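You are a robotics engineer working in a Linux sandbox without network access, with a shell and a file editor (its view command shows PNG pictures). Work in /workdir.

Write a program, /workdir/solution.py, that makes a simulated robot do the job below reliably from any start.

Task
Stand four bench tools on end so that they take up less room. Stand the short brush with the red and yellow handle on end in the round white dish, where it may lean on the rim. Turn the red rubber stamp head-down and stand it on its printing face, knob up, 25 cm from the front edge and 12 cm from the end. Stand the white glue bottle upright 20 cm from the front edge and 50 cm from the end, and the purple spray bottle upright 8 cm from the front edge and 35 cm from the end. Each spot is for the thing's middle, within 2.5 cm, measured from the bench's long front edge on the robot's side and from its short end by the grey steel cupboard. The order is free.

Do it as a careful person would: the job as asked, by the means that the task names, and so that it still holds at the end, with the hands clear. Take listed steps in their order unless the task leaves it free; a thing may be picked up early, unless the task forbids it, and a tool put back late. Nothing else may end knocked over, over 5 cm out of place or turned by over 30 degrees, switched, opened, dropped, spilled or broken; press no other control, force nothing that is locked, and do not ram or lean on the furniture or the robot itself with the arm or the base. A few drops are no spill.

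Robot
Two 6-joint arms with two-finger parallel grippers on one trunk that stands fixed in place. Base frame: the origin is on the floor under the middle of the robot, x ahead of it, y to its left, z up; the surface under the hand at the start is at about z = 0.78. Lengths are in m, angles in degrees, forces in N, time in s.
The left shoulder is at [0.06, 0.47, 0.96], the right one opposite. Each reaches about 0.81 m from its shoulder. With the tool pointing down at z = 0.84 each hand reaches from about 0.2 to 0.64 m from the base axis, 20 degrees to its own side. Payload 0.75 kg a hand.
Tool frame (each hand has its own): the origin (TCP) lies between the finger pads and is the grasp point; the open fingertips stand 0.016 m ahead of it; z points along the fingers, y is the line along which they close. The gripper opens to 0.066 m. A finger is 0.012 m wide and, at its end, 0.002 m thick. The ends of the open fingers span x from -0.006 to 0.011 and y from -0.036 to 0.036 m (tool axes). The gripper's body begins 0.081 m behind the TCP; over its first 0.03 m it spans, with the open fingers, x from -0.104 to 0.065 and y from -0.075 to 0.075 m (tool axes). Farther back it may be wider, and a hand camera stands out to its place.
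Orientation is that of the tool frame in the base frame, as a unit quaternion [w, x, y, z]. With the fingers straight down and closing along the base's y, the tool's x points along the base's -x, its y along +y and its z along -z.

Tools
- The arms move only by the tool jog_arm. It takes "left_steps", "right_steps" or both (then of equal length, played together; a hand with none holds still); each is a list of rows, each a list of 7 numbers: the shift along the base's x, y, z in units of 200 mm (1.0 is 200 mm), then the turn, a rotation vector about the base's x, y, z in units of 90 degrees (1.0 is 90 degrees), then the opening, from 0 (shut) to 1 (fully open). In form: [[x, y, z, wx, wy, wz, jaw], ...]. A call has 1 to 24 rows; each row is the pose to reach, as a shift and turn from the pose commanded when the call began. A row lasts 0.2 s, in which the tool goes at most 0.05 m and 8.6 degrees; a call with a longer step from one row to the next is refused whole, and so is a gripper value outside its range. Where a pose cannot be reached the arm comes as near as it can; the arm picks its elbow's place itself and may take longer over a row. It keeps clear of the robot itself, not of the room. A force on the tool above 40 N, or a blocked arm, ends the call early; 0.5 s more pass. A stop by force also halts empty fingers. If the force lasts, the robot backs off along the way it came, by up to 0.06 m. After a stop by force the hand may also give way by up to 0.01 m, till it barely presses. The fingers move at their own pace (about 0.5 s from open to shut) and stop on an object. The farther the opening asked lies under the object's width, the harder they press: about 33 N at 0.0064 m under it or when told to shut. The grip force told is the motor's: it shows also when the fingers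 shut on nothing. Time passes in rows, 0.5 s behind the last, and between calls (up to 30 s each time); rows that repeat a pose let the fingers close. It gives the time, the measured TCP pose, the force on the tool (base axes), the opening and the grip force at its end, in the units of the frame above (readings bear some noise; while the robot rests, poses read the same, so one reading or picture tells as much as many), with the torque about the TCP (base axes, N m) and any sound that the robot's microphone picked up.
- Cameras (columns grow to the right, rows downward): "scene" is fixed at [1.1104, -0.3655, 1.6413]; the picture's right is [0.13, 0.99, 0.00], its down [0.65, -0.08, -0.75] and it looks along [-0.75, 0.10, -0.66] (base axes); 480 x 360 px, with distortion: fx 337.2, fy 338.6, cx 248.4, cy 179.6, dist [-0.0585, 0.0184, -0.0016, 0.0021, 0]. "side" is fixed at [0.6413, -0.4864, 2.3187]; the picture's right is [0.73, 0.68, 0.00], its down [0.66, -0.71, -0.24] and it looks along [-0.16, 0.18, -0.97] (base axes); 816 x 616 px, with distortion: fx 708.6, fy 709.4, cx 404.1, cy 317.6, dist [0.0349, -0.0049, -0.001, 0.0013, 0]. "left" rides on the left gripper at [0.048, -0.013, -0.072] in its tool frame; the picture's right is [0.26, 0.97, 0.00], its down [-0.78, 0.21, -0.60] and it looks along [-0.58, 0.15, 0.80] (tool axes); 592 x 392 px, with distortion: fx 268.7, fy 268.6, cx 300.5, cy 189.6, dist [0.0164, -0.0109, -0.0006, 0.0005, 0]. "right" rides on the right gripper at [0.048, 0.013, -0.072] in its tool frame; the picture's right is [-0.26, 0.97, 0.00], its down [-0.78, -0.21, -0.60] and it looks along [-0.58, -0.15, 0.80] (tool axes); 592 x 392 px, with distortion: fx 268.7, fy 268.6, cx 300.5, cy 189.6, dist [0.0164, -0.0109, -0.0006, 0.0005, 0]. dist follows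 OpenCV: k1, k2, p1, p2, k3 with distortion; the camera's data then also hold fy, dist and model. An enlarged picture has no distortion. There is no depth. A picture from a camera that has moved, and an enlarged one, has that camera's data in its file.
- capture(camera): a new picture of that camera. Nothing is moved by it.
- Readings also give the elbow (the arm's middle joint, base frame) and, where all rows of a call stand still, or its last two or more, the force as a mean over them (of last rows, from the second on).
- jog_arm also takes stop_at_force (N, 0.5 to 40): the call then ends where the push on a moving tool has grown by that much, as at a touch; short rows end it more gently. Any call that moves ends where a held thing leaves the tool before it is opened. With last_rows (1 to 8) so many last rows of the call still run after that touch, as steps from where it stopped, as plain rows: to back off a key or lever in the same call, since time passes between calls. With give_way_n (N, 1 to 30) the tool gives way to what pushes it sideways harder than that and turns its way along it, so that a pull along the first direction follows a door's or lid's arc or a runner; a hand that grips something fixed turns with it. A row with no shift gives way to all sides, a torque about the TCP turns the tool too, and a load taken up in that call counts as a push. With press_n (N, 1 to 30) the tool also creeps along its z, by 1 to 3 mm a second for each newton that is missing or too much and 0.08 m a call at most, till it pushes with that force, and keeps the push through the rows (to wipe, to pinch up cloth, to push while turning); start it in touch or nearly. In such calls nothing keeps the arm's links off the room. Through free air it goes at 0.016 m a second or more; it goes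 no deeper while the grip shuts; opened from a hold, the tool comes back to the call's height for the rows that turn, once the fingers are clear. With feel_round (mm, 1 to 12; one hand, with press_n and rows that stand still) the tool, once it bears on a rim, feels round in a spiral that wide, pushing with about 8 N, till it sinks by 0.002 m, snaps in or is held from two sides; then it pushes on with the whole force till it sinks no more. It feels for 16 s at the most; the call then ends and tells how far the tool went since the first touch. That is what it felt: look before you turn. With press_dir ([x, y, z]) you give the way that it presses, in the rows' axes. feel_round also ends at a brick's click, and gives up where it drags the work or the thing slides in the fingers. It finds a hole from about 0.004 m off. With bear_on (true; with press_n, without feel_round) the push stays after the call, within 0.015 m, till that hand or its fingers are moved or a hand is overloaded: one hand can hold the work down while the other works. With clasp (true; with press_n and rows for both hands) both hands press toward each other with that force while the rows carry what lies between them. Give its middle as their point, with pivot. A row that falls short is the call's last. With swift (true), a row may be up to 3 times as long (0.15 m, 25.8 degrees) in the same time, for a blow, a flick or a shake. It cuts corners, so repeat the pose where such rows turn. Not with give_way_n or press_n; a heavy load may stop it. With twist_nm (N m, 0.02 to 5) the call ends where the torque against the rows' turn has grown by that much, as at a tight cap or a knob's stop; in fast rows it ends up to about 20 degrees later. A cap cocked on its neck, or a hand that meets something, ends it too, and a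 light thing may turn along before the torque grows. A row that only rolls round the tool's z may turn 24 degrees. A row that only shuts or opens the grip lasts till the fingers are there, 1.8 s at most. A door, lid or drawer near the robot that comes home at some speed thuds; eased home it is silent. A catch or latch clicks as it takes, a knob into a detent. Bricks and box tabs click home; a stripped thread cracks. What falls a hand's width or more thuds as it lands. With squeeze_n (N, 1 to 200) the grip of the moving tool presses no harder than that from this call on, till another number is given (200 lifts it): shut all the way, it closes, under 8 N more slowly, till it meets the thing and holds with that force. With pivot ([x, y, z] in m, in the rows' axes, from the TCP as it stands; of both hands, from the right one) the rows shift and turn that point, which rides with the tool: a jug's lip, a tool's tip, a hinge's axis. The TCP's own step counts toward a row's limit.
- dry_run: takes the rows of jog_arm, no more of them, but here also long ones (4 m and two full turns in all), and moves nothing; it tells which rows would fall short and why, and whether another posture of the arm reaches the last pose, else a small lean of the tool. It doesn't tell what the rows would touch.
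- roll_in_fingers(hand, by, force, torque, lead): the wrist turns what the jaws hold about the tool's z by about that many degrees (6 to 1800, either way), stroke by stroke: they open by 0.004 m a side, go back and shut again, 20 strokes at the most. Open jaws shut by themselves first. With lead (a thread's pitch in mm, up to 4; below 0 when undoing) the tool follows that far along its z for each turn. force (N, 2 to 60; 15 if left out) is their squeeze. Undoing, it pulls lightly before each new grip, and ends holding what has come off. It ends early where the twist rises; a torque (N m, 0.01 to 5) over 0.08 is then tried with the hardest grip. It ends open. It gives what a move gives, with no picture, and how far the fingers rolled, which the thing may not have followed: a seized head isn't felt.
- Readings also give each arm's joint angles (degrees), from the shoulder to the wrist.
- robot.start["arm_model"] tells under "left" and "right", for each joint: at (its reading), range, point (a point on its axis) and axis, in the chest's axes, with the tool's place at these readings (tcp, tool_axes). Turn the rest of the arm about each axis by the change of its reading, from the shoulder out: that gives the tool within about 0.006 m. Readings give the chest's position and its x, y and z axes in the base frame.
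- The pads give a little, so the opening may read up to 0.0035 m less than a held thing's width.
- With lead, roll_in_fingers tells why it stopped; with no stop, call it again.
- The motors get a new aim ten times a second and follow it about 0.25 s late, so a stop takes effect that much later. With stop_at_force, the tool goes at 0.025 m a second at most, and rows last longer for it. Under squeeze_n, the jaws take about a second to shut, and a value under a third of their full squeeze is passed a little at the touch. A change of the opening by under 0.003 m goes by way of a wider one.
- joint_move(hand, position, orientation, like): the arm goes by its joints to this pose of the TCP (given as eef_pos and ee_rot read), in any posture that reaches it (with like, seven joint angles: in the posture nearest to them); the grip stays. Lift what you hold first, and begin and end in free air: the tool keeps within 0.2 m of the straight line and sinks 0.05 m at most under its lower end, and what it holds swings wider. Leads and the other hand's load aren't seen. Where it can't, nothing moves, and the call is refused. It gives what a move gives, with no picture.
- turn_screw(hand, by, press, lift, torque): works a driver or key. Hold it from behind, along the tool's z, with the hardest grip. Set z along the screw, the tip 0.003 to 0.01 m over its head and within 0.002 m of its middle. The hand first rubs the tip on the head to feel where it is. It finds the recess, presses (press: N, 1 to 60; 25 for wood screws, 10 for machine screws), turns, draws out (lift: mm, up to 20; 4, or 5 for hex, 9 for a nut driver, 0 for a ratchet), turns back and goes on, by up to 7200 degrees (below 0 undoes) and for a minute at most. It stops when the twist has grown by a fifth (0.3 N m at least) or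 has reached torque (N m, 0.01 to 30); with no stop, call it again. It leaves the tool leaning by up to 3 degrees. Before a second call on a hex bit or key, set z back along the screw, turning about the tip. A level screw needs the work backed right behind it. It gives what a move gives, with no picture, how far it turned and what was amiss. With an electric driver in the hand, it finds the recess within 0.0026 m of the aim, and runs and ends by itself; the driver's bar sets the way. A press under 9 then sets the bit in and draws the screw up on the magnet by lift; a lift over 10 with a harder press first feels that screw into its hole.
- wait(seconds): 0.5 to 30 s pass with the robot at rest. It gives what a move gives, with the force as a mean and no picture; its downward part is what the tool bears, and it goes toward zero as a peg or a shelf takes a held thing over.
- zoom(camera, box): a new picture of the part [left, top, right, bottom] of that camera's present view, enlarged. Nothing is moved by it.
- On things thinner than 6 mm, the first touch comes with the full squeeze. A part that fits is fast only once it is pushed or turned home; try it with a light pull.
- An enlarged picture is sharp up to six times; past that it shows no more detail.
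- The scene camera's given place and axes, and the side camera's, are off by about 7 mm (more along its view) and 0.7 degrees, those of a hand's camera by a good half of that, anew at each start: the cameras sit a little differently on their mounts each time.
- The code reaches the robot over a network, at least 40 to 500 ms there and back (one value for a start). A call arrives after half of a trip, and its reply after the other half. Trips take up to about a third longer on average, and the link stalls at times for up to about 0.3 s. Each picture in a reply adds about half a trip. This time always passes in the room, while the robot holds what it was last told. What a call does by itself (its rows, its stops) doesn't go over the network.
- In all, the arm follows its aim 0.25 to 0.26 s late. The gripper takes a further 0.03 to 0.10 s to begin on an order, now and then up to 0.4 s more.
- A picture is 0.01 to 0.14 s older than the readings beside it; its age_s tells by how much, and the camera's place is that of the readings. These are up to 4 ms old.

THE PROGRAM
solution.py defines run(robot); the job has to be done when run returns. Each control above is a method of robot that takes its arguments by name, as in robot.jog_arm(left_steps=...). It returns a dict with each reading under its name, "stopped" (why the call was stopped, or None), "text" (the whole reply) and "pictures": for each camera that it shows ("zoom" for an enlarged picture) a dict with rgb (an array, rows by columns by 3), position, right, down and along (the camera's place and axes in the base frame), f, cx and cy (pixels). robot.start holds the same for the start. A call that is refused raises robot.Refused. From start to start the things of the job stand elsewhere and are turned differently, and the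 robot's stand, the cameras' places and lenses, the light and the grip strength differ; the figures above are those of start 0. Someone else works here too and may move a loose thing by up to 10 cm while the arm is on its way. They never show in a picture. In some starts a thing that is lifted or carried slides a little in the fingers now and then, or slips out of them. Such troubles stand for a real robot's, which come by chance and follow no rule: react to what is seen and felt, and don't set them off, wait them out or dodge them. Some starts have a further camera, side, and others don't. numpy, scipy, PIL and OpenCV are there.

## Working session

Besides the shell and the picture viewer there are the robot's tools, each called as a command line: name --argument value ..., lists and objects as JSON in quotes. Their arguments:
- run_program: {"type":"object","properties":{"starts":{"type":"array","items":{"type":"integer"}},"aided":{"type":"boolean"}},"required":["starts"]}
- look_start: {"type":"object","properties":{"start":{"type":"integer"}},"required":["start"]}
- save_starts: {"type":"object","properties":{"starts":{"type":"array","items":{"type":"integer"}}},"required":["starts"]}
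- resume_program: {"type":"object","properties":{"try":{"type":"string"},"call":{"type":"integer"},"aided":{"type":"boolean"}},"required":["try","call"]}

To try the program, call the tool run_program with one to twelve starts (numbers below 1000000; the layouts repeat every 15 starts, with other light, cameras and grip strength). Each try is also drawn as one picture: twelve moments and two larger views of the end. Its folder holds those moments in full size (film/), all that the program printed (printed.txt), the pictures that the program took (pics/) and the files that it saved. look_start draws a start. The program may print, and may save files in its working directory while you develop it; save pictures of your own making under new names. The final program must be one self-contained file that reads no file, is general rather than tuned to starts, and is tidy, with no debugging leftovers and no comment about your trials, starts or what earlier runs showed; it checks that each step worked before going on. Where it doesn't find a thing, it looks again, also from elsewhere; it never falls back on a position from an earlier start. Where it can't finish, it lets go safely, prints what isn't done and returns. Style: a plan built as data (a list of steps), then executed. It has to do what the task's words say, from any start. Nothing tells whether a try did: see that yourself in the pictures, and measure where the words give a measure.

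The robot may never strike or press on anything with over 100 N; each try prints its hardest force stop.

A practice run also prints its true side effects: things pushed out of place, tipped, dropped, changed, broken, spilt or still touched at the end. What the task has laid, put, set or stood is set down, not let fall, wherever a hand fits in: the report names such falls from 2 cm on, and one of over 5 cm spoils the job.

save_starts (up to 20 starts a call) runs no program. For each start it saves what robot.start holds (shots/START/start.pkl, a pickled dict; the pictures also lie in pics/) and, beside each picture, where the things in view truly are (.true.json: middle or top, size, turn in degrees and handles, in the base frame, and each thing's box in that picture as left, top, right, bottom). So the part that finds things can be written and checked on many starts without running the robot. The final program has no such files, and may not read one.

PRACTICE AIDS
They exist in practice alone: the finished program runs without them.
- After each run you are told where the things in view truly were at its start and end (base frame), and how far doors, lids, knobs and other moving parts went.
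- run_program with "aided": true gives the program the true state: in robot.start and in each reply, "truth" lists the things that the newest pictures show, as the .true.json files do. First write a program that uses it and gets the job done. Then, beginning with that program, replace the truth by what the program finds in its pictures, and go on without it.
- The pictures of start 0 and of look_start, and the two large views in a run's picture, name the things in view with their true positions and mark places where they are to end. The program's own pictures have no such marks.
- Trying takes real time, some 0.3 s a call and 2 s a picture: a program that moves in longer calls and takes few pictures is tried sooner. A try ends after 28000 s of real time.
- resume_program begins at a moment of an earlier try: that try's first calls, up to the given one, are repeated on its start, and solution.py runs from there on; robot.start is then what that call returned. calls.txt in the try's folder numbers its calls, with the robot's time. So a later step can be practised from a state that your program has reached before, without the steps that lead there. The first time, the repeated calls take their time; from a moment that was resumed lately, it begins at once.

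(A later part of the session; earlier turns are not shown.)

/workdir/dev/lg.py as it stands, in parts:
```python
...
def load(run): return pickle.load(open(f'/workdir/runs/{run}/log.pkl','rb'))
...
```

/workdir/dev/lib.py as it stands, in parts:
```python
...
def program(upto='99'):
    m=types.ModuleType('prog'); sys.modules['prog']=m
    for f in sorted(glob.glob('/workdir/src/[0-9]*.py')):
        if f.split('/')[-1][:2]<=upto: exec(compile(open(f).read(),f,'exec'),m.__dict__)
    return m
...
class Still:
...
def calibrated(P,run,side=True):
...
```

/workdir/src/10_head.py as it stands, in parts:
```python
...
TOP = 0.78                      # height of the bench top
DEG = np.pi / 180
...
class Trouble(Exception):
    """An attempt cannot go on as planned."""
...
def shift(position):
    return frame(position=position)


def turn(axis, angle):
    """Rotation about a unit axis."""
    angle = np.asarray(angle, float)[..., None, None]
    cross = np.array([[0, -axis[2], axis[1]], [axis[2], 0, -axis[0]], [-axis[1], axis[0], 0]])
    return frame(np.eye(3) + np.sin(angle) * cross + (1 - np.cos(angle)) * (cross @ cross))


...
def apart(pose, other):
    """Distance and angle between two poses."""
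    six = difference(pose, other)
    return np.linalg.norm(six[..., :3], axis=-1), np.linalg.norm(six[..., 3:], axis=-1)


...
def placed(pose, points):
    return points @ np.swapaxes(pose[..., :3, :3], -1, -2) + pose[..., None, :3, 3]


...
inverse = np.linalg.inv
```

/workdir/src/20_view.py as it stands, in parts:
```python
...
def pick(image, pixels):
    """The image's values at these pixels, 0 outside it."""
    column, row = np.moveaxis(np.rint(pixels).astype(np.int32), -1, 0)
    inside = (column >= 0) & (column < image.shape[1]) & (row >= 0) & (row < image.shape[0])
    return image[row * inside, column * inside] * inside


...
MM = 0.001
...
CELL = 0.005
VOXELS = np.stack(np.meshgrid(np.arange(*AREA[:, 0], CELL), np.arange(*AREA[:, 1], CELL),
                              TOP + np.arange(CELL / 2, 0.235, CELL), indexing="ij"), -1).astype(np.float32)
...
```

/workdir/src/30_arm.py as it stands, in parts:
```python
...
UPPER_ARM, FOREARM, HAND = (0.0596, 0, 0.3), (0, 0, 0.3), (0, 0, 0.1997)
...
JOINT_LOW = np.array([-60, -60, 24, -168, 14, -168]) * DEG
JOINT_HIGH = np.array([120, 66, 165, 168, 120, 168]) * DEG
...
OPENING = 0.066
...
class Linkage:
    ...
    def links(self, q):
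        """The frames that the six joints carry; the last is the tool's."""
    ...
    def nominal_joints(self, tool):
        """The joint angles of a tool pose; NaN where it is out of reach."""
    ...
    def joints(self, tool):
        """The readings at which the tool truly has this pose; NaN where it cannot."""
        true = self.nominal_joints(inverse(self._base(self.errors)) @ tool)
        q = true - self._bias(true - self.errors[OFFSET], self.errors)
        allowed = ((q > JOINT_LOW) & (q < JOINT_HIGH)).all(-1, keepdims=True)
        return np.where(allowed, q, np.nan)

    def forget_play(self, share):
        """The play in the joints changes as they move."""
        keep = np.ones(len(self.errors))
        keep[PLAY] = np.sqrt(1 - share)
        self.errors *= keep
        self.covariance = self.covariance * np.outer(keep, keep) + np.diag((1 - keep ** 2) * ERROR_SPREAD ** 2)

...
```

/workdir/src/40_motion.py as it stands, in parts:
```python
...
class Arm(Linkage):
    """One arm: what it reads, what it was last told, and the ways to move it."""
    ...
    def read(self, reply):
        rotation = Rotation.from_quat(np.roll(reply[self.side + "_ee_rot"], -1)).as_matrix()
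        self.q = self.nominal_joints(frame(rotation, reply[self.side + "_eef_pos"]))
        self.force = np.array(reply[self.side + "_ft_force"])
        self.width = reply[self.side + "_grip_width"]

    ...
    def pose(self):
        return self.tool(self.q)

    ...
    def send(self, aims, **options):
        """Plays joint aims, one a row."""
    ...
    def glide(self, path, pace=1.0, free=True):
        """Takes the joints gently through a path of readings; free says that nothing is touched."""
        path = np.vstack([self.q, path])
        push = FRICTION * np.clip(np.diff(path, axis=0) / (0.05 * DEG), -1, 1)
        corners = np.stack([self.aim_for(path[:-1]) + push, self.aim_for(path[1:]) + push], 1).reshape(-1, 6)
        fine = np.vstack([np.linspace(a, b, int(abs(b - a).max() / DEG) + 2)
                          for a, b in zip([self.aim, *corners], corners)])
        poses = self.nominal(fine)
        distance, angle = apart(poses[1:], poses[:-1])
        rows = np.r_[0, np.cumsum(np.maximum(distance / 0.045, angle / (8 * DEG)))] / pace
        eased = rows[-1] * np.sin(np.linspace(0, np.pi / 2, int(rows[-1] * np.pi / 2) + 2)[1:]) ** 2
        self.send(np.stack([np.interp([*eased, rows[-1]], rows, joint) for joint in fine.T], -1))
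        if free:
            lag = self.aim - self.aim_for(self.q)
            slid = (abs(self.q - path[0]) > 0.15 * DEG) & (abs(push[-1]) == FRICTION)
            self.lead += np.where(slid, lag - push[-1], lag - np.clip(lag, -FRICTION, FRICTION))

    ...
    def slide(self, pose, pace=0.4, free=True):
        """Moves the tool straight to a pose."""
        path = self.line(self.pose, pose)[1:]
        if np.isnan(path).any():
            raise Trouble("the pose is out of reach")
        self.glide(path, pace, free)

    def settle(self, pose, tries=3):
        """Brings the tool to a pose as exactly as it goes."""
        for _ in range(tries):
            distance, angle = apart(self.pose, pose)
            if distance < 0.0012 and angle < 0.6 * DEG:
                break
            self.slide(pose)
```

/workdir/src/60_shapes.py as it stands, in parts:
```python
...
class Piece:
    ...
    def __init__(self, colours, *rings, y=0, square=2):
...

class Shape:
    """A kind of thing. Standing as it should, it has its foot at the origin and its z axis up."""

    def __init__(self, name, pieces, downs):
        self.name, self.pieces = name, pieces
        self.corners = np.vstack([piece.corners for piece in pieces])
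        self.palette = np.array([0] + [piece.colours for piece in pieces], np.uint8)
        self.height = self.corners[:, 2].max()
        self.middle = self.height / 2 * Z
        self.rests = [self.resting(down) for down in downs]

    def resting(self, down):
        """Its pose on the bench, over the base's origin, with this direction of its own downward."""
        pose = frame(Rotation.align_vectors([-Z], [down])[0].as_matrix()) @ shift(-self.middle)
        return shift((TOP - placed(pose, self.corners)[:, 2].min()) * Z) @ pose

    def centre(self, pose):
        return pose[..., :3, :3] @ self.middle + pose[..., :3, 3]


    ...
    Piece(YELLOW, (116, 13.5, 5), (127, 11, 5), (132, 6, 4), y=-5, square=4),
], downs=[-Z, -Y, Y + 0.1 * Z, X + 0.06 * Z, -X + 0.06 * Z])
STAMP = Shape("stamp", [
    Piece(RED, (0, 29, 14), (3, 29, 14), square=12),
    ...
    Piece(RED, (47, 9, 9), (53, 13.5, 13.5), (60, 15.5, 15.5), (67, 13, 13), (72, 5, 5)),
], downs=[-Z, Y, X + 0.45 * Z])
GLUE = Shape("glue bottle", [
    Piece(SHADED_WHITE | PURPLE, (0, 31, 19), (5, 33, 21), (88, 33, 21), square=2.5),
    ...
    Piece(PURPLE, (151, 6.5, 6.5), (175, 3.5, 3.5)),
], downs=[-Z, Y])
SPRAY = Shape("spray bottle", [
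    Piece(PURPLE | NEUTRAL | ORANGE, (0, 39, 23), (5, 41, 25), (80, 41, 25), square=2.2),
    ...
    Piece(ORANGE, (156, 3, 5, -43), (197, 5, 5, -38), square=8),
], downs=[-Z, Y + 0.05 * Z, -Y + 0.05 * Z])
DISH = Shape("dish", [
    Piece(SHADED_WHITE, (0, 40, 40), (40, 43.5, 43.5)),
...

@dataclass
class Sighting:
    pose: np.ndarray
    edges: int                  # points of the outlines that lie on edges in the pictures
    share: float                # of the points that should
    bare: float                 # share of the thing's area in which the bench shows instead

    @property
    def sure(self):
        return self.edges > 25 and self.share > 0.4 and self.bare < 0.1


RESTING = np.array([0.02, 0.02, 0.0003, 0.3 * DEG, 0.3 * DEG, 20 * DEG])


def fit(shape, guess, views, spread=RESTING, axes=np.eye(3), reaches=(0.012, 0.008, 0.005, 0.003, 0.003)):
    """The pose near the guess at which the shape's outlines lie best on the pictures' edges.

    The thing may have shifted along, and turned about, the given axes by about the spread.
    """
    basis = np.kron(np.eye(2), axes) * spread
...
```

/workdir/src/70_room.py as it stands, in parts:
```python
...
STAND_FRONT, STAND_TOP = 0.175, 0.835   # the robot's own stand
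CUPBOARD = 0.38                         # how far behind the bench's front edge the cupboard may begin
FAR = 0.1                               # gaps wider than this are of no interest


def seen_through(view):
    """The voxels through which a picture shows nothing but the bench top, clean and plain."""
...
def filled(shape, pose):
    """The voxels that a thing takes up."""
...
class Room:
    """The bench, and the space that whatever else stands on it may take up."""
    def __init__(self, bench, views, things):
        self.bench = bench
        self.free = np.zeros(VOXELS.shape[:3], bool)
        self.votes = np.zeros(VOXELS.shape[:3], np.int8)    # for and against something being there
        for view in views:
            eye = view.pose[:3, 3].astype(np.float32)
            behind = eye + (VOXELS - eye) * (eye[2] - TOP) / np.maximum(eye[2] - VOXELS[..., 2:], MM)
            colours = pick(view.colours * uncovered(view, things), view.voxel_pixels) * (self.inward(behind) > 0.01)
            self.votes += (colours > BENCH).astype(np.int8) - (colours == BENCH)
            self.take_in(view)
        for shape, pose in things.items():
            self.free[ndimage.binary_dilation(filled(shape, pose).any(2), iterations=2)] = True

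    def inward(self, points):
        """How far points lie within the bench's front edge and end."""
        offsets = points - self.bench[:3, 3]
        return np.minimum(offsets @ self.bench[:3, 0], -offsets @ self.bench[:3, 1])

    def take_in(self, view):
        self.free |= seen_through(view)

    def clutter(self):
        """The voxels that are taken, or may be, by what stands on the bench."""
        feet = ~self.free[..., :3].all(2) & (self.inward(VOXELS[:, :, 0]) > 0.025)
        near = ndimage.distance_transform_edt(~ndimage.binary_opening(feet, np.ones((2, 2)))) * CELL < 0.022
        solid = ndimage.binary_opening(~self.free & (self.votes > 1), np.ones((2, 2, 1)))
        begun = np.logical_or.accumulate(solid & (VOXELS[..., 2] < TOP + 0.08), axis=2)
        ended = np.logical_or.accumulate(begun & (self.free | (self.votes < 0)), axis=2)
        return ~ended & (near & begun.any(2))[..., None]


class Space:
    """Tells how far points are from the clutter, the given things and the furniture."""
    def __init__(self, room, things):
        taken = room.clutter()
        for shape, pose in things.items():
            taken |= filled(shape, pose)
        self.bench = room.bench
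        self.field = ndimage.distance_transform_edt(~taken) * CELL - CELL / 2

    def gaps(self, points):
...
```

```bash
cd /workdir; python3 - <<'E'
s=open('src/70_room.py').read()
s=s.replace('''        return ~ended & (near & begun.any(2))[..., None]
''','''        patches = ndimage.label(near & begun.any(2), np.ones((3, 3)))[0]
        return ~ended & ((patches > 0) & (np.bincount(patches.ravel())[patches] > 15))[..., None]
''')
s=s.replace('''    def take_in(self, view):
        self.free |= seen_through(view)

''','').replace("            self.take_in(view)\n","            self.free |= seen_through(view)\n")
s=s.replace("FAR = 0.1                               # gaps wider than this are of no interest\n","")
open('src/70_room.py','w').write(s)

s=open('src/60_shapes.py').read()
s=s.replace('''    def __init__(self, name, pieces, downs):
        self.name, self.pieces = name, pieces
''','''    def __init__(self, name, pieces, downs, grips=()):
        self.name, self.pieces, self.grips = name, pieces, grips
''')
s=s.replace("        self.middle = self.height / 2 * Z\n","        self.middle = (self.corners.min(0) + self.corners.max(0)) / 2\n")
s=s.replace('''class Shape:''','''@dataclass
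class Grip:
    """A way to hold a thing."""
    tool: np.ndarray            # in the thing's frame
    width: float
    cost: float

    @property
    def opening(self):
        return min(self.width + 0.026, OPENING)


def grips(point, width, rounds, tilts, best_tilt=0, short=0, cost=0):
    """Grips on a point (mm) from these directions round the thing's axis, and tilted this far off it."""
    return [Grip(shift(np.multiply(point, MM)) @ turn(Z, round_ * DEG) @ turn(Y, (180 + tilt) * DEG)
                 @ shift(-short * MM * Z), width * MM, cost + ((abs(tilt) - best_tilt) / 30) ** 2)
            for round_ in rounds for tilt in {*tilts, *np.negative(tilts)}]


class Shape:''')
s=s.replace("-X + 0.06 * Z])\n","""-X + 0.06 * Z],
    grips=grips((0, -5, 96), 27, (90, 270), (45, 55, 65, 75), best_tilt=70, short=10)
    + grips((0, -5, 96), 10, (0, 180), (45, 60, 75), best_tilt=70, cost=2))
""")
s=s.replace("downs=[-Z, Y, X + 0.45 * Z])\n","""downs=[-Z, Y, X + 0.45 * Z],
    grips=grips((0, 0, 60), 31, range(0, 360, 90), range(0, 121, 10), best_tilt=60, short=2))
""")
s=s.replace("downs=[-Z, Y])\n","""downs=[-Z, Y],
    grips=grips((0, 0, 141), 29, range(0, 360, 30), range(0, 91, 15), short=6))
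""")
s=s.replace("-Y + 0.05 * Z])\n","""-Y + 0.05 * Z],
    grips=grips((0, 0, 181), 32, (0, 180), (0, 10, 20), short=9))
""")
open('src/60_shapes.py','w').write(s)

s=open('src/40_motion.py').read()
s=s.replace('''        self.send(np.stack([np.interp([*eased, rows[-1]], rows, joint) for joint in fine.T], -1))
''','''        self.forget_play(min(abs(np.diff(path, axis=0)).sum() / (60 * DEG), 1))
        self.send(np.stack([np.interp([*eased, rows[-1]], rows, joint) for joint in fine.T], -1))
''')
s+='''

    def lower(self, depth):
        """Goes down in small steps, by this much at most; says whether it came to bear on something."""
        q, aim, force, start = self.q, self.aim, self.force[2], self.pose
        for sunk in np.arange(0.003, depth + 0.003, 0.003):
            step = self.joints(shift(-sunk * Z) @ start) - q
            if np.isnan(step).any():
                break
            self.send([aim + step] * 2)
            lag = sunk - (start[2, 3] - self.pose[2, 3])
            if lag > 0.007 or (lag > 0.003 and self.force[2] - force > 6):
                return True
        return False

    def set_jaw(self, opening):
        self.jaw = min(opening / OPENING, 1.0)
        self.send([self.aim] * 3)
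'''
s=s.replace("            self.slide(pose)\n\n\n    def lower","            self.slide(pose)\n\n    def lower")
open('src/40_motion.py','w').write(s)
E
cat > src/80_plan.py <<'E'


# ----------------------------------------------------------------------------------- planning

# Balls (x, y, z, radius) that cover the hand, in the tool's axes; a finger's y counts from its pad.
FINGER = MM * np.array([(3, 2, 11, 5), (2, 6, 0, 8), (0, 9, -15, 12), (0, 12, -35, 17),
                        (15, 17, -60, 18), (-15, 17, -60, 18)])
BODY = MM * np.array([(0, 55, -95, 30), (0, 20, -95, 30), (0, -20, -95, 30), (0, -55, -95, 30),
                      (-80, 0, -108, 33), (-45, 0, -110, 30), (52, 0, -82, 22),
                      (0, 0, -135, 45), (0, 0, -180, 40), (0, 0, -215, 40)])
FOREARM_RADIUS = 0.04
HOVER = shift(-0.075 * Z)       # from a grip back to where the hand is clear of the thing
MARGIN = 0.025                  # the gap that is kept wherever it can be


def arm_gaps(space, arm, q, opening):
    """How far the balls of an arm are from obstacles, and from the bench top."""
    finger = FINGER + np.multiply.outer(opening, (0, 0.5, 0, 0))[..., None, :]
    body = np.broadcast_to(BODY, finger.shape[:-2] + BODY.shape)
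    balls = np.concatenate([np.stack([finger, finger * (1, -1, 1, 1)], -2).reshape(body.shape[:-2] + (-1, 4)), body], -2)
    tool, elbow = arm.tool(q), arm.links(q)[2][..., None, :3, 3]
    forearm = elbow + np.linspace(0.4, 0.85, 3)[:, None] * (placed(tool, -np.array([HAND])) - elbow)
    centres = np.concatenate([placed(tool, balls[..., :3]), forearm], -2)
    radii = np.r_[np.repeat(FINGER[:, 3], 2), BODY[:, 3], [FOREARM_RADIUS] * 3]
    return space.gaps(centres) - radii, centres[..., 2] - radii - TOP


def crowding(gaps):
    return (np.maximum(MARGIN - gaps, 0) / 0.01) ** 2


def grip_costs(space, arm, poses, grips):
    """What speaks against each grip on a thing at each pose; infinite where it cannot be done."""
    tools = poses[:, None] @ np.array([grip.tool for grip in grips])
    costs = np.full(tools.shape[:2], np.inf)
    tips = tools[..., 2, 3] + 0.015 * tools[..., 2, 2] - 0.03 * abs(tools[..., 2, 1])
    chosen = tuple(np.argwhere((tips > TOP - 0.005) & (tools[..., 2, 2] < 0)).T)
    tools = tools[chosen]
    stages = np.stack([tools, tools @ shift(HOVER[:3, 3] / 2), tools @ HOVER, shift(0.05 * Z) @ tools], 1)
    q = arm.joints(stages)
    reached = (abs(q - q[:, :1]) < 50 * DEG).all((1, 2))
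    chosen, q = tuple(index[reached] for index in chosen), q[reached]
    gaps, heights = arm_gaps(space, arm, q, np.array([grip.opening for grip in grips])[chosen[1], None])
    gaps = np.minimum(gaps.min((1, 2)), heights[..., 2 * len(FINGER):].min((1, 2)))
    slack = np.minimum(q - JOINT_LOW, JOINT_HIGH - q).min(1)
    costs[chosen] = np.where(gaps > 0.001, crowding(gaps) + (np.maximum(2 - slack / (7 * DEG), 0) ** 2).sum(1), np.inf)
    return costs + [grip.cost / 2 for grip in grips]


def standing_costs(space, shape, poses):
    """What speaks against setting a thing down at each pose."""
    gaps = space.gaps(placed(poses, shape.corners[::2])).min(-1)
    return np.where(gaps > 0.002, crowding(gaps), np.inf)


@dataclass
class Transfer:
    arm: Arm
    grip: Grip
    targets: np.ndarray         # poses to set the thing down at, any one of them
    final: bool                 # or only a stage on its way
    cost: float


def turning(arm, grips, start, ends):
    """How far the joints have to turn to carry a thing from start to each end, in each grip."""
    tools = np.array([grip.tool for grip in grips])
    return np.nan_to_num(abs(arm.joints(ends[:, None] @ tools) - arm.joints(start @ tools)).max(-1)) / 2


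def usable(costs, grips):
    """The grips that can be used at some pose, and the least that speaks against each."""
    least = costs.min(0)
    return [grip for grip, cost in zip(grips, least) if np.isfinite(cost)], least[np.isfinite(least)]


def stages_for(space, room, shape, pose):
    """Free poses on the bench to which the thing could be shifted and turned as it lies or stands."""
    spots = VOXELS[::6, ::6, 0].reshape(-1, 3).astype(float)
    spots = spots[(room.inward(spots) > 0.05) & (space.gaps(spots) > 0.05)] * (1, 1, 0)
    rest = max(shape.rests, key=lambda rest: abs(rest[2, :3]) @ abs(pose[2, :3]) + rest[2, :3] @ pose[2, :3] / 10)
    poses = (shift(spots)[:, None] @ turn(Z, np.arange(0, 360, 20) * DEG) @ rest).reshape(-1, 4, 4)
    return poses[standing_costs(space, shape, poses) < 0.5]


def plan_transfer(space, room, arms, shape, pose, goals, goal_costs):
    """The best way to bring a thing to one of the goals, or to a stage from which that can be done."""
    picks = {arm: usable(grip_costs(space, arm, pose[None], shape.grips), shape.grips) for arm in arms}
    picks = {arm: pick for arm, pick in picks.items() if pick[0]}
    if not picks:
        raise Trouble("no hand gets at it")

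    def best(targets, further, final):
        options = []
        for arm, (grips, first) in picks.items():
            costs = (first + grip_costs(space, arm, targets, grips) + turning(arm, grips, pose, targets)
                     + further[:, None])
            target, grip = np.unravel_index(costs.argmin(), costs.shape)
            options.append(Transfer(arm, grips[grip], targets if final else targets[[target]], final, costs.min()))
        return min(options, key=lambda option: option.cost)

    transfer = best(goals, goal_costs, True)
    stages = stages_for(space, room, shape, pose) if transfer.cost - goal_costs.min() > 9 else []
    if len(stages):
        onward = np.full(len(stages), np.inf)
        for arm in arms:
            grips, last = usable(grip_costs(space, arm, goals, shape.grips) + goal_costs[:, None], shape.grips)
            if grips:
                onward = np.minimum(onward, (grip_costs(space, arm, stages, grips) + last).min(1))
        way = np.linalg.norm(shape.centre(stages) - shape.centre(pose), axis=1)
        transfer = min(transfer, best(stages, onward + 4 + 5 * way, False), key=lambda option: option.cost)
    if np.isinf(transfer.cost):
        raise Trouble("no hand can stand it in its place")
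    return transfer


RISES = np.array([0, 0.015, 0.03, 0.05, 0.075, 0.1, 0.14, 0.19])
DETOURS = np.array([(0, 0, 0), (0, 0, 0.04), (0, 0, 0.1), (0, 0, 0.2)]
                   + [turn(Z, k * 45 * DEG)[:3, 0] * reach for k in range(8) for reach in (0.05, 0.11)])


def plan_route(space, arm, goal, load=None):
    """The legs (up, across, down) of a clear way to the goal's readings; load is points of a held thing."""
    def weigh(corners):
        """The costs of ways through these corners, and their tightest gaps."""
        shares = np.linspace(0, 1, 14)[:, None]
        q = np.concatenate([a[:, None] + shares * (b - a)[:, None] for a, b in zip(corners, corners[1:])], 1)
        gaps, heights = arm_gaps(space, arm, q, arm.width)
        gaps, tools, toll = np.minimum(gaps, heights).min(-1), arm.tool(q), 1
        if load is not None:
            points = placed(tools, load)
            height = points[..., 2].min(-1) - TOP
            gaps = np.minimum.reduce([gaps, space.gaps(points).min(-1), height + 0.005])
            toll = 1 + height / 0.04
        distance, angle = apart(tools[:, 1:].reshape(-1, 4, 4), tools[:, :-1].reshape(-1, 4, 4))
        steps = (distance + 0.08 * angle).reshape(len(q), -1)
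        return ((toll + 6 * crowding(gaps))[:, 1:] * steps).sum(1), gaps.min(1)

    ends = []
    for q in (arm.q, goal):
        rises = np.vstack([q, arm.joints(shift(RISES[1:, None] * Z) @ arm.tool(q))])
        rises = rises[(abs(rises - q) < 60 * DEG).all(1)]
        ends.append((rises, *weigh([np.broadcast_to(q, rises.shape), rises])))
    (ups, up_costs, up_gaps), (downs, down_costs, down_gaps) = ends
    middles = (ups[:, None] + downs) / 2
    vias = np.concatenate([arm.joints(shift(DETOURS) @ arm.tool(middles)[:, :, None]),
                           np.clip(middles - np.array([0, 20, 10, 0, 0, 0]) * DEG, JOINT_LOW, JOINT_HIGH)[:, :, None]], 2)
    up, down, via = np.nonzero((abs(vias - middles[:, :, None]) < 60 * DEG).all(-1))
    costs, gaps = weigh([ups[up], vias[up, down, via], downs[down]])
    gaps = np.minimum.reduce([gaps, up_gaps[up], down_gaps[down]])
    clear = gaps > min(up_gaps[0], down_gaps[0], 0.008) - 0.004
    if not clear.any():
        raise Trouble("there is no clear way")
    k = np.where(clear, costs + up_costs[up] + down_costs[down], np.inf).argmin()
    return [[ups[up[k]]]] * bool(up[k]) + [[vias[up[k], down[k], via[k]], downs[down[k]]]] + [[goal]] * bool(down[k])
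E
cat > /tmp/p1.py <<'E'
from dev.lib import *
import time
P=program('80'); poses=pickle.load(open('/tmp/cal/things1.pkl','rb')); DEG=P.DEG; Z=P.Z
for run in RUNS[int(sys.argv[1])::2]:
    d,c,views=calibrated(P,run,True); rob=Still(d['log'][0][2]); arms=[P.Arm(rob,s) for s in ('left','right')]
    things={sh:poses[run,sh.name] for sh in (P.BRUSH,P.STAMP,P.GLUE,P.SPRAY,P.DISH)}
    things[P.SPRAY]=P.fit(P.SPRAY,things[P.SPRAY],views).pose
    R=P.Room(c['B'],views,things); yaws=P.turn(Z,np.arange(0,360,15)*DEG)
    for sh,spot in ((P.BRUSH,None),(P.GLUE,(.2,.5)),(P.SPRAY,(.08,.35)),(P.STAMP,(.25,.12))):
        for it in range(3):
            t0=time.process_time()
            S=P.Space(R,{k:v for k,v in things.items() if k is not sh})
            if spot: goals=c['B']@P.shift((spot[0],-spot[1],0))@yaws@P.shift(-sh.middle*(1,1,0)); gc=P.standing_costs(S,sh,goals)
            else: goals=P.shift(things[P.DISH][:3,3]+P.DISH_FLOOR*Z)@yaws@P.shift((0,-0.012,0)); gc=np.zeros(len(goals))
            try: t=P.plan_transfer(S,R,arms,sh,things[sh],goals,gc)
            except P.Trouble as e: print(run,sh.name,'TROUBLE',e,gc.min()); break
            cs=P.grip_costs(S,t.arm,t.targets,[t.grip])[:,0]+P.turning(t.arm,[t.grip],things[sh],t.targets)[:,0]+(gc if t.final else 0); T=t.targets[cs.argmin()]
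            a=t.arm; q0=a.joints(things[sh]@t.grip.tool); q1=a.joints(T@t.grip.tool); t1=time.process_time()
            a.q=a.joints(P.shift(0.02*Z)@things[sh]@t.grip.tool); a.width=t.grip.width; load=P.placed(P.inverse(t.grip.tool),sh.corners[::5])
            try:
                legs=P.plan_route(S,a,a.joints(P.shift((0.02 if spot else 0.055)*Z)@T@t.grip.tool),load); hs=[int(1e3*(P.placed(a.tool(q),load)[:,2].min()-P.TOP)) for l in legs for q in l]
            except P.Trouble as e: hs=str(e)
            print(run[9:],sh.name[:5],a.side[0],'F' if t.final else 'stage %s'%sh.centre(T)[:2].round(2),'c%.1f tilt %.0f'%(t.cost,np.degrees(np.arccos(-t.grip.tool[2,2]))),(q0/DEG).astype(int).tolist(),(q1/DEG).astype(int).tolist(),hs,'%.0f+%.0fs'%(t1-t0,time.process_time()-t1),flush=True)
            things[sh]=T
            if t.final: break
E
export OMP_NUM_THREADS=1 OPENBLAS_NUM_THREADS=1; python3 /tmp/p1.py 0 > /tmp/a0 2>&1 & python3 /tmp/p1.py 1 > /tmp/a1 2>&1; wait; cat /tmp/a0 /tmp/a1 | sed 's/, /,/g' | cut -c1-200
```

```text
Traceback (most recent call last):
  File "/tmp/p1.py",line 15,in <module>
    try: t=P.plan_transfer(S,R,arms,sh,things[sh],goals,gc)
           ~~~~~~~~~~~~~~~^^^^^^^^^^^^^^^^^^^^^^^^^^^^^^^^^
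  File "/workdir/src/80_plan.py",line 88,in plan_transfer
    picks = {arm: usable(grip_costs(space,arm,pose[None],shape.grips),shape.grips) for arm in arms}
                         ~~~~~~~~~~^^^^^^^^^^^^^^^^^^^^^^^^^^^^^^^^^^^^^
  File "/workdir/src/80_plan.py",line 43,in grip_costs
    gaps,heights = arm_gaps(space,arm,q,np.array([grip.opening for grip in grips])[chosen[1],None])
                    ~~~~~~~~^^^^^^^^^^^^^^^^^^^^^^^^^^^^^^^^^^^^^^^^^^^^^^^^^^^^^^^^^^^^^^^^^^^^^^^^^^^^
  File "/workdir/src/80_plan.py",line 20,in arm_gaps
    balls = np.concatenate([np.stack([finger,finger * (1,-1,1,1)],-2).reshape(body.shape[:-2] + (-1,4)),body],-2)
                            ~~~~~~~~~~~~~~~~~~~~~~~~~~~~~~~~~~~~~~~~~~~~~~~~~~~~~~^^^^^^^^^^^^^^^^^^^^^^^^^^^
ValueError: cannot reshape array of size 0 into shape (0,1,newaxis,4)
Traceback (most recent call last):
  File "/tmp/p1.py",line 15,in <module>
    try: t=P.plan_transfer(S,R,arms,sh,things[sh],goals,gc)
           ~~~~~~~~~~~~~~~^^^^^^^^^^^^^^^^^^^^^^^^^^^^^^^^^
  File "/workdir/src/80_plan.py",line 88,in plan_transfer
    picks = {arm: usable(grip_costs(space,arm,pose[None],shape.grips),shape.grips) for arm in arms}
                         ~~~~~~~~~~^^^^^^^^^^^^^^^^^^^^^^^^^^^^^^^^^^^^^
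  File "/workdir/src/80_plan.py",line 43,in grip_costs
    gaps,heights = arm_gaps(space,arm,q,np.array([grip.opening for grip in grips])[chosen[1],None])
                    ~~~~~~~~^^^^^^^^^^^^^^^^^^^^^^^^^^^^^^^^^^^^^^^^^^^^^^^^^^^^^^^^^^^^^^^^^^^^^^^^^^^^
  File "/workdir/src/80_plan.py",line 20,in arm_gaps
    balls = np.concatenate([np.stack([finger,finger * (1,-1,1,1)],-2).reshape(body.shape[:-2] + (-1,4)),body],-2)
                            ~~~~~~~~~~~~~~~~~~~~~~~~~~~~~~~~~~~~~~~~~~~~~~~~~~~~~~^^^^^^^^^^^^^^^^^^^^^^^^^^^
ValueError: cannot reshape array of size 0 into shape (0,1,newaxis,4)
```

```bash
cd /workdir; python3 - <<'E'
s=open('src/80_plan.py').read()
a=s.index("    finger = FINGER + np.multiply.outer"); b=s.index("def crowding")
s=s[:a]+'''    balls = HAND_BALLS[:, :3] + np.multiply.outer(opening, PARTING)
    tool, elbow = arm.tool(q), arm.links(q)[2][..., None, :3, 3]
    forearm = elbow + np.linspace(0.4, 0.85, 3)[:, None] * (placed(tool, -np.array([HAND])) - elbow)
    centres = np.concatenate([placed(tool, balls), forearm], -2)
    radii = np.r_[HAND_BALLS[:, 3], [FOREARM_RADIUS] * 3]
    return space.gaps(centres) - radii, centres[..., 2] - radii - TOP


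'''+s[b:]
s=s.replace("FOREARM_RADIUS = 0.04\n","""HAND_BALLS = np.vstack([FINGER, FINGER * (1, -1, 1, 1), BODY])
PARTING = np.repeat([Y / 2, -Y / 2, 0 * Y], [len(FINGER), len(FINGER), len(BODY)], axis=0)
FOREARM_RADIUS = 0.04
""")
open('src/80_plan.py','w').write(s)
E
export OMP_NUM_THREADS=1 OPENBLAS_NUM_THREADS=1; python3 /tmp/p1.py 0 > /tmp/a0 2>&1 & python3 /tmp/p1.py 1 > /tmp/a1 2>&1; wait; cat /tmp/a0 /tmp/a1 | sed 's/, /,/g' | cut -c1-200
```

```text
0 brush r F c0.9 tilt 75 [56,30,101,15,37,128] [70,48,77,-80,77,124] [83,93,63] 0+1s
0 glue  r F c0.4 tilt 0 [29,-5,123,0,62,49] [43,24,81,0,74,43] [30,20] 0+1s
0 spray l F c0.5 tilt 10 [52,0,108,-8,65,54] [65,28,67,-3,75,20] [49,59,50,20] 0+1s
0 stamp l stage [0.46 0.12] c10.7 tilt 100 [38,55,51,-6,65,40] [42,47,66,-9,69,116] [35,28,20] 1+0s
0 stamp l F c1.1 tilt 60 [27,43,79,35,57,77] [51,29,117,-91,52,140] [35,56,19] 0+1s
2 brush r F c1.0 tilt 75 [61,34,94,3,36,-10] [40,40,93,108,50,44] [70,82,78,63] 0+1s
2 glue  r F c0.4 tilt 0 [21,-3,120,0,62,-110] [42,26,78,0,75,-137] [29,20] 0+1s
2 spray l F c0.3 tilt 0 [57,11,92,0,75,55] [64,32,58,0,88,35] [24,19] 0+0s
2 stamp l stage [0.49 0.18] c12.5 tilt 100 [37,54,53,-6,64,-139] [34,46,69,-6,72,-33] [35,50,20] 1+1s
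2 stamp l F c1.1 tilt 60 [24,32,102,44,31,98] [53,34,107,-74,63,135] [95,31,34,19] 0+1s
010_start19 brush TROUBLE no hand gets at it 0.0
19 glue  r F c0.3 tilt 0 [31,-1,117,0,63,107] [42,24,81,0,74,133] [27,20] 0+1s
/workdir/src/80_plan.py:103: RuntimeWarning: invalid value encountered in scalar subtract
  stages = stages_for(space,room,shape,pose) if transfer.cost - goal_costs.min() > 9 else []
010_start19 spray bottle TROUBLE no hand can stand it in its place inf
19 stamp l stage [0.46 0.15] c11.3 tilt 100 [38,55,51,-6,65,-139] [39,43,74,-10,65,-65] [35,28,20] 1+1s
19 stamp l F c1.8 tilt 60 [24,41,84,36,57,73] [9,33,108,77,61,-136] [21,49,19] 0+1s
21 brush r F c1.2 tilt 75 [66,36,90,-10,40,34] [62,50,72,-101,46,-57] [35,46,93,63] 0+1s
21 glue  r F c0.3 tilt 0 [45,21,85,0,72,137] [42,39,54,0,85,148] [22,19] 0+0s
21 spray l F c0.5 tilt 0 [21,-5,113,0,71,19] [55,32,58,0,88,69] [62,70,20] 0+1s
21 stamp l stage [0.52 0.18] c12.2 tilt 110 [33,55,53,-13,54,38] [36,52,58,-19,75,112] [25,35,20] 2+0s
21 stamp l F c1.0 tilt 60 [18,49,68,32,66,74] [43,35,104,-81,56,132] [35,56,19] 0+1s
010_start23 brush TROUBLE no hand gets at it 0.0
23 glue  r F c0.2 tilt 0 [51,12,99,0,67,114] [42,25,79,0,74,132] [21,20] 0+1s
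010_start23 spray bottle TROUBLE no hand can stand it in its place inf
23 stamp l stage [0.46 0.12] c11.2 tilt 100 [37,55,51,-6,65,40] [42,47,66,-9,69,116] [28,35,20] 1+1s
23 stamp l F c1.0 tilt 60 [27,43,79,35,57,77] [53,34,106,-74,63,135] [70,27,49,19] 0+1s
010_start25 brush TROUBLE no hand gets at it 0.0
25 glue  r F c0.4 tilt 0 [28,6,108,0,65,53] [38,33,66,0,80,38] [27,20] 0+1s
25 spray l F c0.8 tilt 10 [38,-1,110,-6,63,41] [61,36,53,-7,83,47] [34,51,34,20] 0+1s
25 stamp l stage [0.49 0.15] c13.6 tilt 110 [36,60,42,-13,61,42] [41,51,60,-19,76,117] [25,35,20] 1+0s
25 stamp l F c1.0 tilt 60 [23,46,75,34,61,75] [48,38,97,-75,61,129] [35,55,19] 0+1s
27 brush r F c3.0 tilt 75 [47,48,65,12,74,49] [64,50,73,-90,60,120] [82,78,63] 0+1s
27 glue  r F c0.4 tilt 0 [19,0,115,0,63,17] [39,32,68,0,79,39] [30,19] 0+1s
27 spray l F c0.5 tilt 10 [53,2,105,-8,65,55] [60,33,58,-2,78,16] [30,20] 0+1s
010_start27 stamp TROUBLE no hand gets at it 0.0
010_start29 brush TROUBLE no hand gets at it 0.0
29 glue  r F c0.2 tilt 0 [43,11,101,0,67,134] [42,25,80,0,74,148] [21,20] 0+1s
010_start29 spray bottle TROUBLE no hand can stand it in its place inf
29 stamp l stage [0.46 0.12] c10.9 tilt 100 [37,55,51,-6,65,-139] [42,47,66,-9,69,-63] [28,35,20] 1+1s
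29 stamp l F c1.1 tilt 60 [27,43,79,35,57,77] [51,46,80,-53,87,132] [50,64,19] 0+1s
009_start1 brush TROUBLE no hand gets at it 0.0
1 glue  r F c0.1 tilt 0 [46,12,99,0,67,-81] [43,24,82,0,73,-76] [21,20] 0+1s
1 spray l F c1.7 tilt 10 [54,1,106,-8,66,58] [66,28,66,-3,75,21] [49,50,34,19] 0+1s
1 stamp l stage [0.46 0.12] c11.0 tilt 100 [38,55,51,-6,65,40] [42,47,66,-9,69,116] [35,28,20] 1+0s
1 stamp l F c1.9 tilt 60 [27,43,79,35,57,77] [9,33,109,77,60,-136] [22,50,20] 0+1s
010_start18 brush TROUBLE no hand gets at it 0.0
18 glue  r F c0.3 tilt 0 [30,-1,117,0,63,-81] [42,25,78,0,75,-47] [27,19] 0+1s
/workdir/src/80_plan.py:103: RuntimeWarning: invalid value encountered in scalar subtract
  stages = stages_for(space,room,shape,pose) if transfer.cost - goal_costs.min() > 9 else []
010_start18 spray bottle TROUBLE no hand can stand it in its place inf
18 stamp l stage [0.49 0.18] c11.4 tilt 100 [37,55,50,-6,65,-139] [35,45,70,-8,69,-51] [28,35,20] 1+0s
18 stamp l F c2.0 tilt 60 [21,37,92,40,46,83] [9,34,107,76,61,-135] [19,50,19] 0+1s
20 brush l F c3.6 tilt 65 [60,28,108,35,27,110] [70,50,65,-68,75,112] [70,59,113,63] 0+1s
20 glue  r F c0.2 tilt 0 [46,8,104,0,66,0] [43,24,82,0,73,13] [22,20] 0+1s
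20 spray l F c0.5 tilt 0 [39,-9,117,0,71,39] [64,33,57,0,88,94] [96,50,20] 0+1s
20 stamp l stage [0.43 0.18] c11.8 tilt 100 [38,53,55,-6,63,-139] [39,36,88,-11,59,-64] [29,35,20] 1+1s
20 stamp l F c1.0 tilt 60 [22,35,96,38,53,68] [54,33,107,-74,63,136] [48,19] 0+1s
22 brush r F c1.0 tilt 75 [58,29,102,17,38,119] [69,50,72,-80,77,121] [82,93,63] 0+1s
22 glue  r F c0.3 tilt 0 [34,5,109,0,65,-149] [42,24,80,0,74,-122] [24,20] 0+1s
22 spray l F c0.6 tilt 10 [42,-11,121,-7,63,46] [64,28,67,0,74,4] [52,50,20] 0+1s
22 stamp l stage [0.46 0.12] c10.9 tilt 100 [37,55,51,-6,65,-139] [42,47,66,-9,69,-63] [28,35,20] 1+1s
22 stamp l F c1.0 tilt 60 [27,43,79,35,57,77] [53,34,106,-74,63,135] [70,27,49,19] 0+1s
010_start24 brush TROUBLE no hand gets at it 0.0
24 glue  r F c0.4 tilt 0 [36,3,111,0,64,-103] [46,33,66,0,80,-58] [28,20] 0+1s
24 spray l F c1.0 tilt 0 [47,-3,111,0,71,-131] [60,25,70,0,83,-133] [67,94,20] 0+1s
24 stamp l stage [0.46 0.18] c10.9 tilt 100 [33,48,64,-6,58,-143] [37,40,80,-10,62,-67] [28,35,20] 1+1s
24 stamp l F c1.2 tilt 60 [21,39,87,36,57,69] [45,25,125,-99,50,147] [35,58,19] 0+1s
26 brush l F c3.1 tilt 75 [49,30,101,20,47,87] [65,50,72,-82,74,121] [70,20,113,63] 0+1s
26 glue  r F c0.4 tilt 0 [34,8,104,0,66,112] [43,40,54,0,85,148] [29,19] 0+0s
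26 spray l F c0.4 tilt 0 [38,-2,110,0,71,37] [56,29,64,0,85,71] [49,47,20] 0+1s
26 stamp l stage [0.49 0.27] c14.7 tilt 120 [34,47,72,-27,37,-127] [32,45,76,-25,77,-47] [35,25,35,20] 1+1s
26 stamp l F c1.1 tilt 60 [9,34,98,40,49,72] [43,33,109,-81,57,135] [47,20] 0+1s
28 brush r F c0.8 tilt 65 [58,38,88,16,30,-31] [65,52,60,-69,71,-71] [90,93,63] 0+1s
28 glue  r F c0.2 tilt 0 [46,19,88,0,71,-127] [39,30,70,0,78,-110] [21,19] 0+0s
28 spray l F c0.5 tilt 10 [46,0,107,-7,64,49] [61,32,59,-2,77,17] [31,20] 0+1s
28 stamp l stage [0.49 0.21] c12.9 tilt 110 [37,57,49,-14,58,43] [36,44,75,-20,67,115] [26,35,20] 1+0s
28 stamp l F c1.1 tilt 60 [16,42,82,34,62,68] [47,32,111,-91,50,136] [35,57,20] 0+1s
```

```bash
cd /workdir; cat > /tmp/p2.py <<'E'
from dev.lib import *
P=program('80'); poses=pickle.load(open('/tmp/cal/things1.pkl','rb')); DEG=P.DEG; Z=P.Z
for run,sh in [(r,P.BRUSH) for r in ('010_start19','010_start23','010_start25','010_start29','009_start1','010_start18','010_start24')]+[('010_start27',P.STAMP)]:
    d,c,views=calibrated(P,run,True); rob=Still(d['log'][0][2]); arms=[P.Arm(rob,s) for s in ('left','right')]
    things={s:poses[run,s.name] for s in (P.BRUSH,P.STAMP,P.GLUE,P.SPRAY,P.DISH)}
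    R=P.Room(c['B'],views,things); S=P.Space(R,{k:v for k,v in things.items() if k is not sh}); T=things[sh]
    print(run,sh.centre(T),'axis',T[:3,2],'y',T[:3,1])
    for a in arms:
        for g in sh.grips:
            t=T@g.tool; tilt=np.degrees(np.arccos(-g.tool[2,2]))
            if t[2,2]>-0.3 or round(tilt) not in (55,75,110,120): continue
            st=np.stack([t,t@P.HOVER,P.shift(0.05*Z)@t]); q=a.joints(st); qn=a.nominal_joints(st)
            if np.isnan(q).any(): print('  ',a.side[0],round(tilt),'IK',np.nan_to_num(qn[np.isnan(q).any(1)][0]/DEG).astype(int)); continue
            gp,h=P.arm_gaps(S,a,q,g.opening); print('  ',a.side[0],round(tilt),'gap %.0f'%(gp.min()*1e3),np.unravel_index(gp.argmin(),gp.shape)[1])
E
python3 /tmp/p2.py | awk '{printf "%s;", $0} /start/ {print ""}' | sed 's/  */ /g' | cut -c1-700
```

```text
010_start19 [0.259 0.045 0.79 ] axis [-0.836 0.548 0. ] y [ 0. -0. 1.];
 l 75 gap -4 10; l 55 gap -26 18; l 55 gap -32 16; l 75 gap -4 5; r 75 gap -4 10; r 55 IK [ 82 72 24 -31 98 115]; r 55 IK [ 82 72 24 -31 98 -64]; r 75 gap -4 5;010_start23 [0.278 0.036 0.79 ] axis [-0.6 0.8 0. ] y [0. 0. 1.];
 l 75 gap -2 2; l 55 IK [ 67 24 123 -99 8 112]; l 55 IK [ 67 24 123 -99 8 -67]; l 75 gap -2 8; r 75 IK [ 73 67 29 -11 92 127]; r 55 IK [78 0 0 0 0 0]; r 55 IK [78 0 0 0 0 0]; r 75 IK [ 73 67 29 -11 92 -52];010_start25 [0.304 0.058 0.79 ] axis [0.948 0.317 0.002] y [-0.001 -0.001 1. ];
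 l 75 gap -2 8; l 55 gap -14 10; l 55 gap -14 5; l 75 gap -2 2; r 75 IK [59 0 0 0 0 0]; r 55 IK [56 0 0 0 0 0]; r 55 IK [56 0 0 0 0 0]; r 75 IK [59 0 0 0 0 0];010_start29 [ 0.291 -0.081 0.79 ] axis [-0.206 -0.979 0. ] y [0. 0. 1.];
 l 75 IK [71 0 0 0 0 0]; l 55 IK [73 0 0 0 0 0]; l 55 IK [73 0 0 0 0 0]; l 75 IK [71 0 0 0 0 0]; r 75 gap -3 15; r 55 gap -23 15; r 55 gap -23 12; r 75 gap -3 12;009_start1 [ 0.262 -0.078 0.79 ] axis [ 0.628 -0.778 0.001] y [-0.001 0.001 1. ];
 l 75 IK [67 0 0 0 0 0]; l 55 IK [65 0 0 0 0 0]; l 55 IK [65 0 0 0 0 0]; l 75 IK [67 0 0 0 0 0]; r 75 gap -24 18; r 55 gap -47 19; r 55 gap -47 19; r 75 gap -36 16;010_start18 [0.314 0.002 0.79 ] axis [-0.032 0.999 0. ] y [ 0. -0. 1.];
 l 75 gap -25 24; l 55 gap -42 20; l 55 gap -42 20; l 75 gap -36 16; r 75 IK [65 0 0 0 0 0]; r 55 IK [68 0 0 0 0 0]; r 55 IK [68 0 0 0 0 0]; r 75 IK [65 0 0 0 0 0];010_start24 [ 0.247 -0.05 0.79 ] axis [-0.325 -0.946 0.001] y [0.001 0. 1. ];
 l 75 IK [75 0 0 0 0 0]; l 55 IK [78 0 0 0 0 0]; l 55 IK [78 0 0 0 0 0]; l 75 IK [75 0 0 0 0 0]; r 75 gap -4 4; r 55 IK [ 63 21 129 141 6 -147]; r 55 IK [ 63 21 129 141 6 32]; r 75 IK [ 64 23 114 3 27 170];010_start27 [0.566 0.123 0.795] axis [ 1. 0.004 -0. ] y [-0. 0. -1.];
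 l 120 gap -8 15; l 110 gap 1 10; l 110 gap 1 5; l 120 gap -8 12; r 120 IK [54 0 0 0 0 0]; r 110 IK [52 0 0 0 0 0]; r 110 IK [52 0 0 0 0 0]; r 120 IK [54 0 0 0 0 0];
```

```bash
cd /workdir; python3 - <<'E'
s=open('src/60_shapes.py').read()
s=s.replace("""    grips=grips((0, -5, 96), 27, (90, 270), (45, 55, 65, 75), best_tilt=70, short=10)
    + grips((0, -5, 96), 10, (0, 180), (45, 60, 75), best_tilt=70, cost=2))
""","""    grips=[grip for z, width, cost in ((96, 27, 0), (84, 25, 1), (110, 28, 1), (40, 40, 2))
           for grip in grips((0, -5, z), width, (90, 270), range(45, 116, 10), best_tilt=75, short=10, cost=cost)]
    + grips((0, -5, 96), 10, (0, 180), range(45, 116, 10), best_tilt=75, cost=2))
""")
s=s.replace("range(0, 121, 10), best_tilt=60, short=2","range(0, 131, 10), best_tilt=70, short=2")
s=s.replace("self.width + 0.026","self.width + 0.022")
open('src/60_shapes.py','w').write(s)
s=open('src/70_room.py').read()
s=s.replace('''        taken = room.clutter()
        for shape, pose in things.items():
            taken |= filled(shape, pose)
        self.bench = room.bench
        self.field = ndimage.distance_transform_edt(~taken) * CELL - CELL / 2
''','''        taken = np.any([filled(shape, pose) for shape, pose in things.items()], axis=0)
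        self.bench = room.bench
        self.field = np.minimum(room.field, ndimage.distance_transform_edt(~taken) * CELL - CELL / 2)
''')
s=s.replace('''            self.free[ndimage.binary_dilation(filled(shape, pose).any(2), iterations=2)] = True
''','''            self.free[ndimage.binary_dilation(filled(shape, pose).any(2), iterations=2)] = True
        self.field = ndimage.distance_transform_edt(~self.clutter()) * CELL - CELL / 2
        self.field[self.field > 0] += BLUR
''')
s=s.replace("CUPBOARD = ","BLUR = 0.003                            # by which outlines come out too wide\nCUPBOARD = ")
open('src/70_room.py','w').write(s)
s=open('src/80_plan.py').read()
s=s.replace('''    picks = {arm: usable(''','''    if np.isinf(goal_costs).all():
        raise Trouble("its place is taken")
    picks = {arm: usable(''')
open('src/80_plan.py','w').write(s)
s=open('/tmp/p1.py').read()
s=s.replace("    for sh,spot in ((P.BRUSH,None),(P.GLUE,(.2,.5)),(P.SPRAY,(.08,.35)),(P.STAMP,(.25,.12))):\n","    done=set()\n    for sh,spot in ((P.BRUSH,None),(P.GLUE,(.2,.5)),(P.SPRAY,(.08,.35)),(P.STAMP,(.25,.12)))*2:\n        if sh in done: continue\n")
s=s.replace("if t.final: break","if t.final: done.add(sh); break").replace("'c%.1f tilt %.0f'%(t.cost,","'c%.1f z%.0f tilt %.0f'%(t.cost,t.grip.tool[2,3]*1e3,").replace("            print(run[9:]","            if t.cost>1.5 or sh is P.BRUSH: print(run[9:]")
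open('/tmp/p1.py','w').write(s)
E
export OMP_NUM_THREADS=1 OPENBLAS_NUM_THREADS=1; python3 /tmp/p1.py 0 > /tmp/a0 2>&1 & python3 /tmp/p1.py 1 > /tmp/a1 2>&1; wait; cat /tmp/a0 /tmp/a1 | sed 's/, /,/g' | cut -c1-200
```

```text
0 brush r F c0.8 z99 tilt 75 [56,30,101,15,37,128] [70,48,77,-80,77,124] [83,93,63] 0+1s
0 stamp l stage [0.46 0.12] c8.4 z60 tilt 100 [38,55,51,-6,65,-139] [42,47,66,-9,69,-63] [35,28,20] 1+0s
2 brush r F c0.9 z99 tilt 75 [61,34,94,3,36,-10] [40,40,93,108,50,44] [70,82,78,63] 0+1s
2 stamp l stage [0.49 0.18] c9.8 z60 tilt 100 [37,54,53,-6,64,-139] [34,46,69,-6,72,-33] [28,35,20] 1+0s
19 brush r F c6.7 z85 tilt 85 [72,53,55,-5,72,-72] [69,48,88,-102,72,138] [89,93,63] 0+1s
19 stamp l stage [0.46 0.15] c8.8 z60 tilt 100 [38,55,51,-6,65,-139] [39,43,74,-10,65,-65] [35,28,20] 1+0s
21 brush r F c0.9 z99 tilt 75 [66,36,90,-10,40,34] [62,50,72,-101,46,-57] [35,46,93,63] 0+1s
21 stamp l stage [0.52 0.18] c9.6 z59 tilt 110 [33,55,53,-13,54,38] [36,52,58,-19,75,112] [35,32,35,20] 1+0s
23 brush l F c6.2 z99 tilt 75 [65,27,107,-6,30,17] [66,41,91,-120,42,-40] [35,39,93,63] 0+1s
23 stamp l stage [0.46 0.12] c8.8 z60 tilt 100 [37,55,51,-6,65,40] [42,47,66,-9,69,116] [35,28,20] 2+1s
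25 brush l F c4.6 z87 tilt 75 [51,41,80,15,64,62] [63,49,77,-103,48,127] [95,32,93,63] 0+1s
25 stamp l stage [0.49 0.15] c11.1 z59 tilt 110 [36,60,42,-13,61,42] [41,51,60,-19,76,117] [35,25,20] 2+0s
27 brush r F c2.3 z87 tilt 75 [48,47,68,12,73,50] [64,51,73,-91,60,121] [84,78,63] 0+1s
27 stamp l stage [0.49 0.15] c12.5 z59 tilt 110 [36,58,46,-13,59,42] [41,51,60,-19,76,117] [50,32,20] 1+0s
29 brush r F c3.8 z97 tilt 85 [57,27,106,2,41,157] [69,48,87,-101,72,136] [50,21,113,63] 0+1s
29 stamp l stage [0.46 0.12] c8.5 z60 tilt 100 [37,55,51,-6,65,-139] [42,47,66,-9,69,-63] [35,28,20] 1+0s
1 brush r stage [0.28 0.  ] c7.1 z43 tilt 75 [59,31,100,19,44,-83] [62,41,80,14,49,-56] [36,55] 4+1s
1 brush r F c0.8 z99 tilt 75 [57,35,91,16,44,-63] [69,52,69,-79,77,-59] [82,93,63] 0+1s
1 stamp l stage [0.46 0.12] c8.7 z60 tilt 100 [38,55,51,-6,65,40] [42,47,66,-9,69,116] [28,35,20] 1+0s
1 stamp l F c2.0 z61 tilt 60 [27,43,79,35,57,77] [9,33,109,77,60,-136] [22,50,20] 0+1s
18 brush r stage [ 0.31 -0.03] c5.3 z95 tilt 95 [62,49,62,2,63,149] [61,42,76,5,59,108] [38,55] 5+1s
18 brush r F c1.3 z99 tilt 75 [68,49,64,-13,73,123] [59,34,107,-136,43,-26] [50,121,78,63] 0+1s
18 stamp l stage [0.49 0.18] c8.9 z60 tilt 100 [37,55,50,-6,65,-139] [35,45,70,-8,69,-51] [28,35,20] 2+1s
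20 brush l F c3.1 z100 tilt 65 [60,28,108,35,27,110] [70,50,65,-68,75,112] [70,59,113,63] 0+1s
20 stamp l stage [0.46 0.15] c9.3 z60 tilt 100 [38,53,55,-6,63,-139] [39,44,72,-8,69,-47] [28,35,20] 1+1s
22 brush r F c1.0 z99 tilt 75 [58,29,102,17,38,119] [69,50,72,-80,77,121] [82,93,63] 0+1s
22 stamp l stage [0.46 0.12] c8.6 z60 tilt 100 [37,55,51,-6,65,-139] [42,47,66,-9,69,-63] [35,28,20] 1+1s
24 brush r stage [ 0.28 -0.06] c7.8 z37 tilt 105 [66,49,64,-1,80,-3] [62,50,62,-1,81,-6] [37,55] 6+1s
24 brush r F c1.1 z99 tilt 75 [59,24,112,5,28,-14] [68,44,86,-103,52,-49] [35,22,113,63] 0+1s
24 stamp l stage [0.49 0.18] c8.5 z60 tilt 100 [33,48,64,-6,58,-143] [35,45,70,-8,69,-51] [28,35,20] 1+1s
26 brush l F c2.2 z111 tilt 85 [51,30,99,6,48,99] [64,45,88,-104,68,135] [70,24,113,63] 0+1s
26 stamp l stage [0.49 0.24] c12.1 z59 tilt 120 [34,47,72,-27,37,-127] [36,44,78,-30,69,-59] [28,50,20] 1+1s
28 brush r F c0.9 z99 tilt 75 [60,42,77,6,45,-22] [64,47,79,-92,61,-55] [50,26,113,63] 0+1s
28 stamp l stage [0.49 0.21] c10.2 z59 tilt 110 [37,57,49,-14,58,43] [36,44,75,-20,67,115] [26,35,20] 1+0s
```

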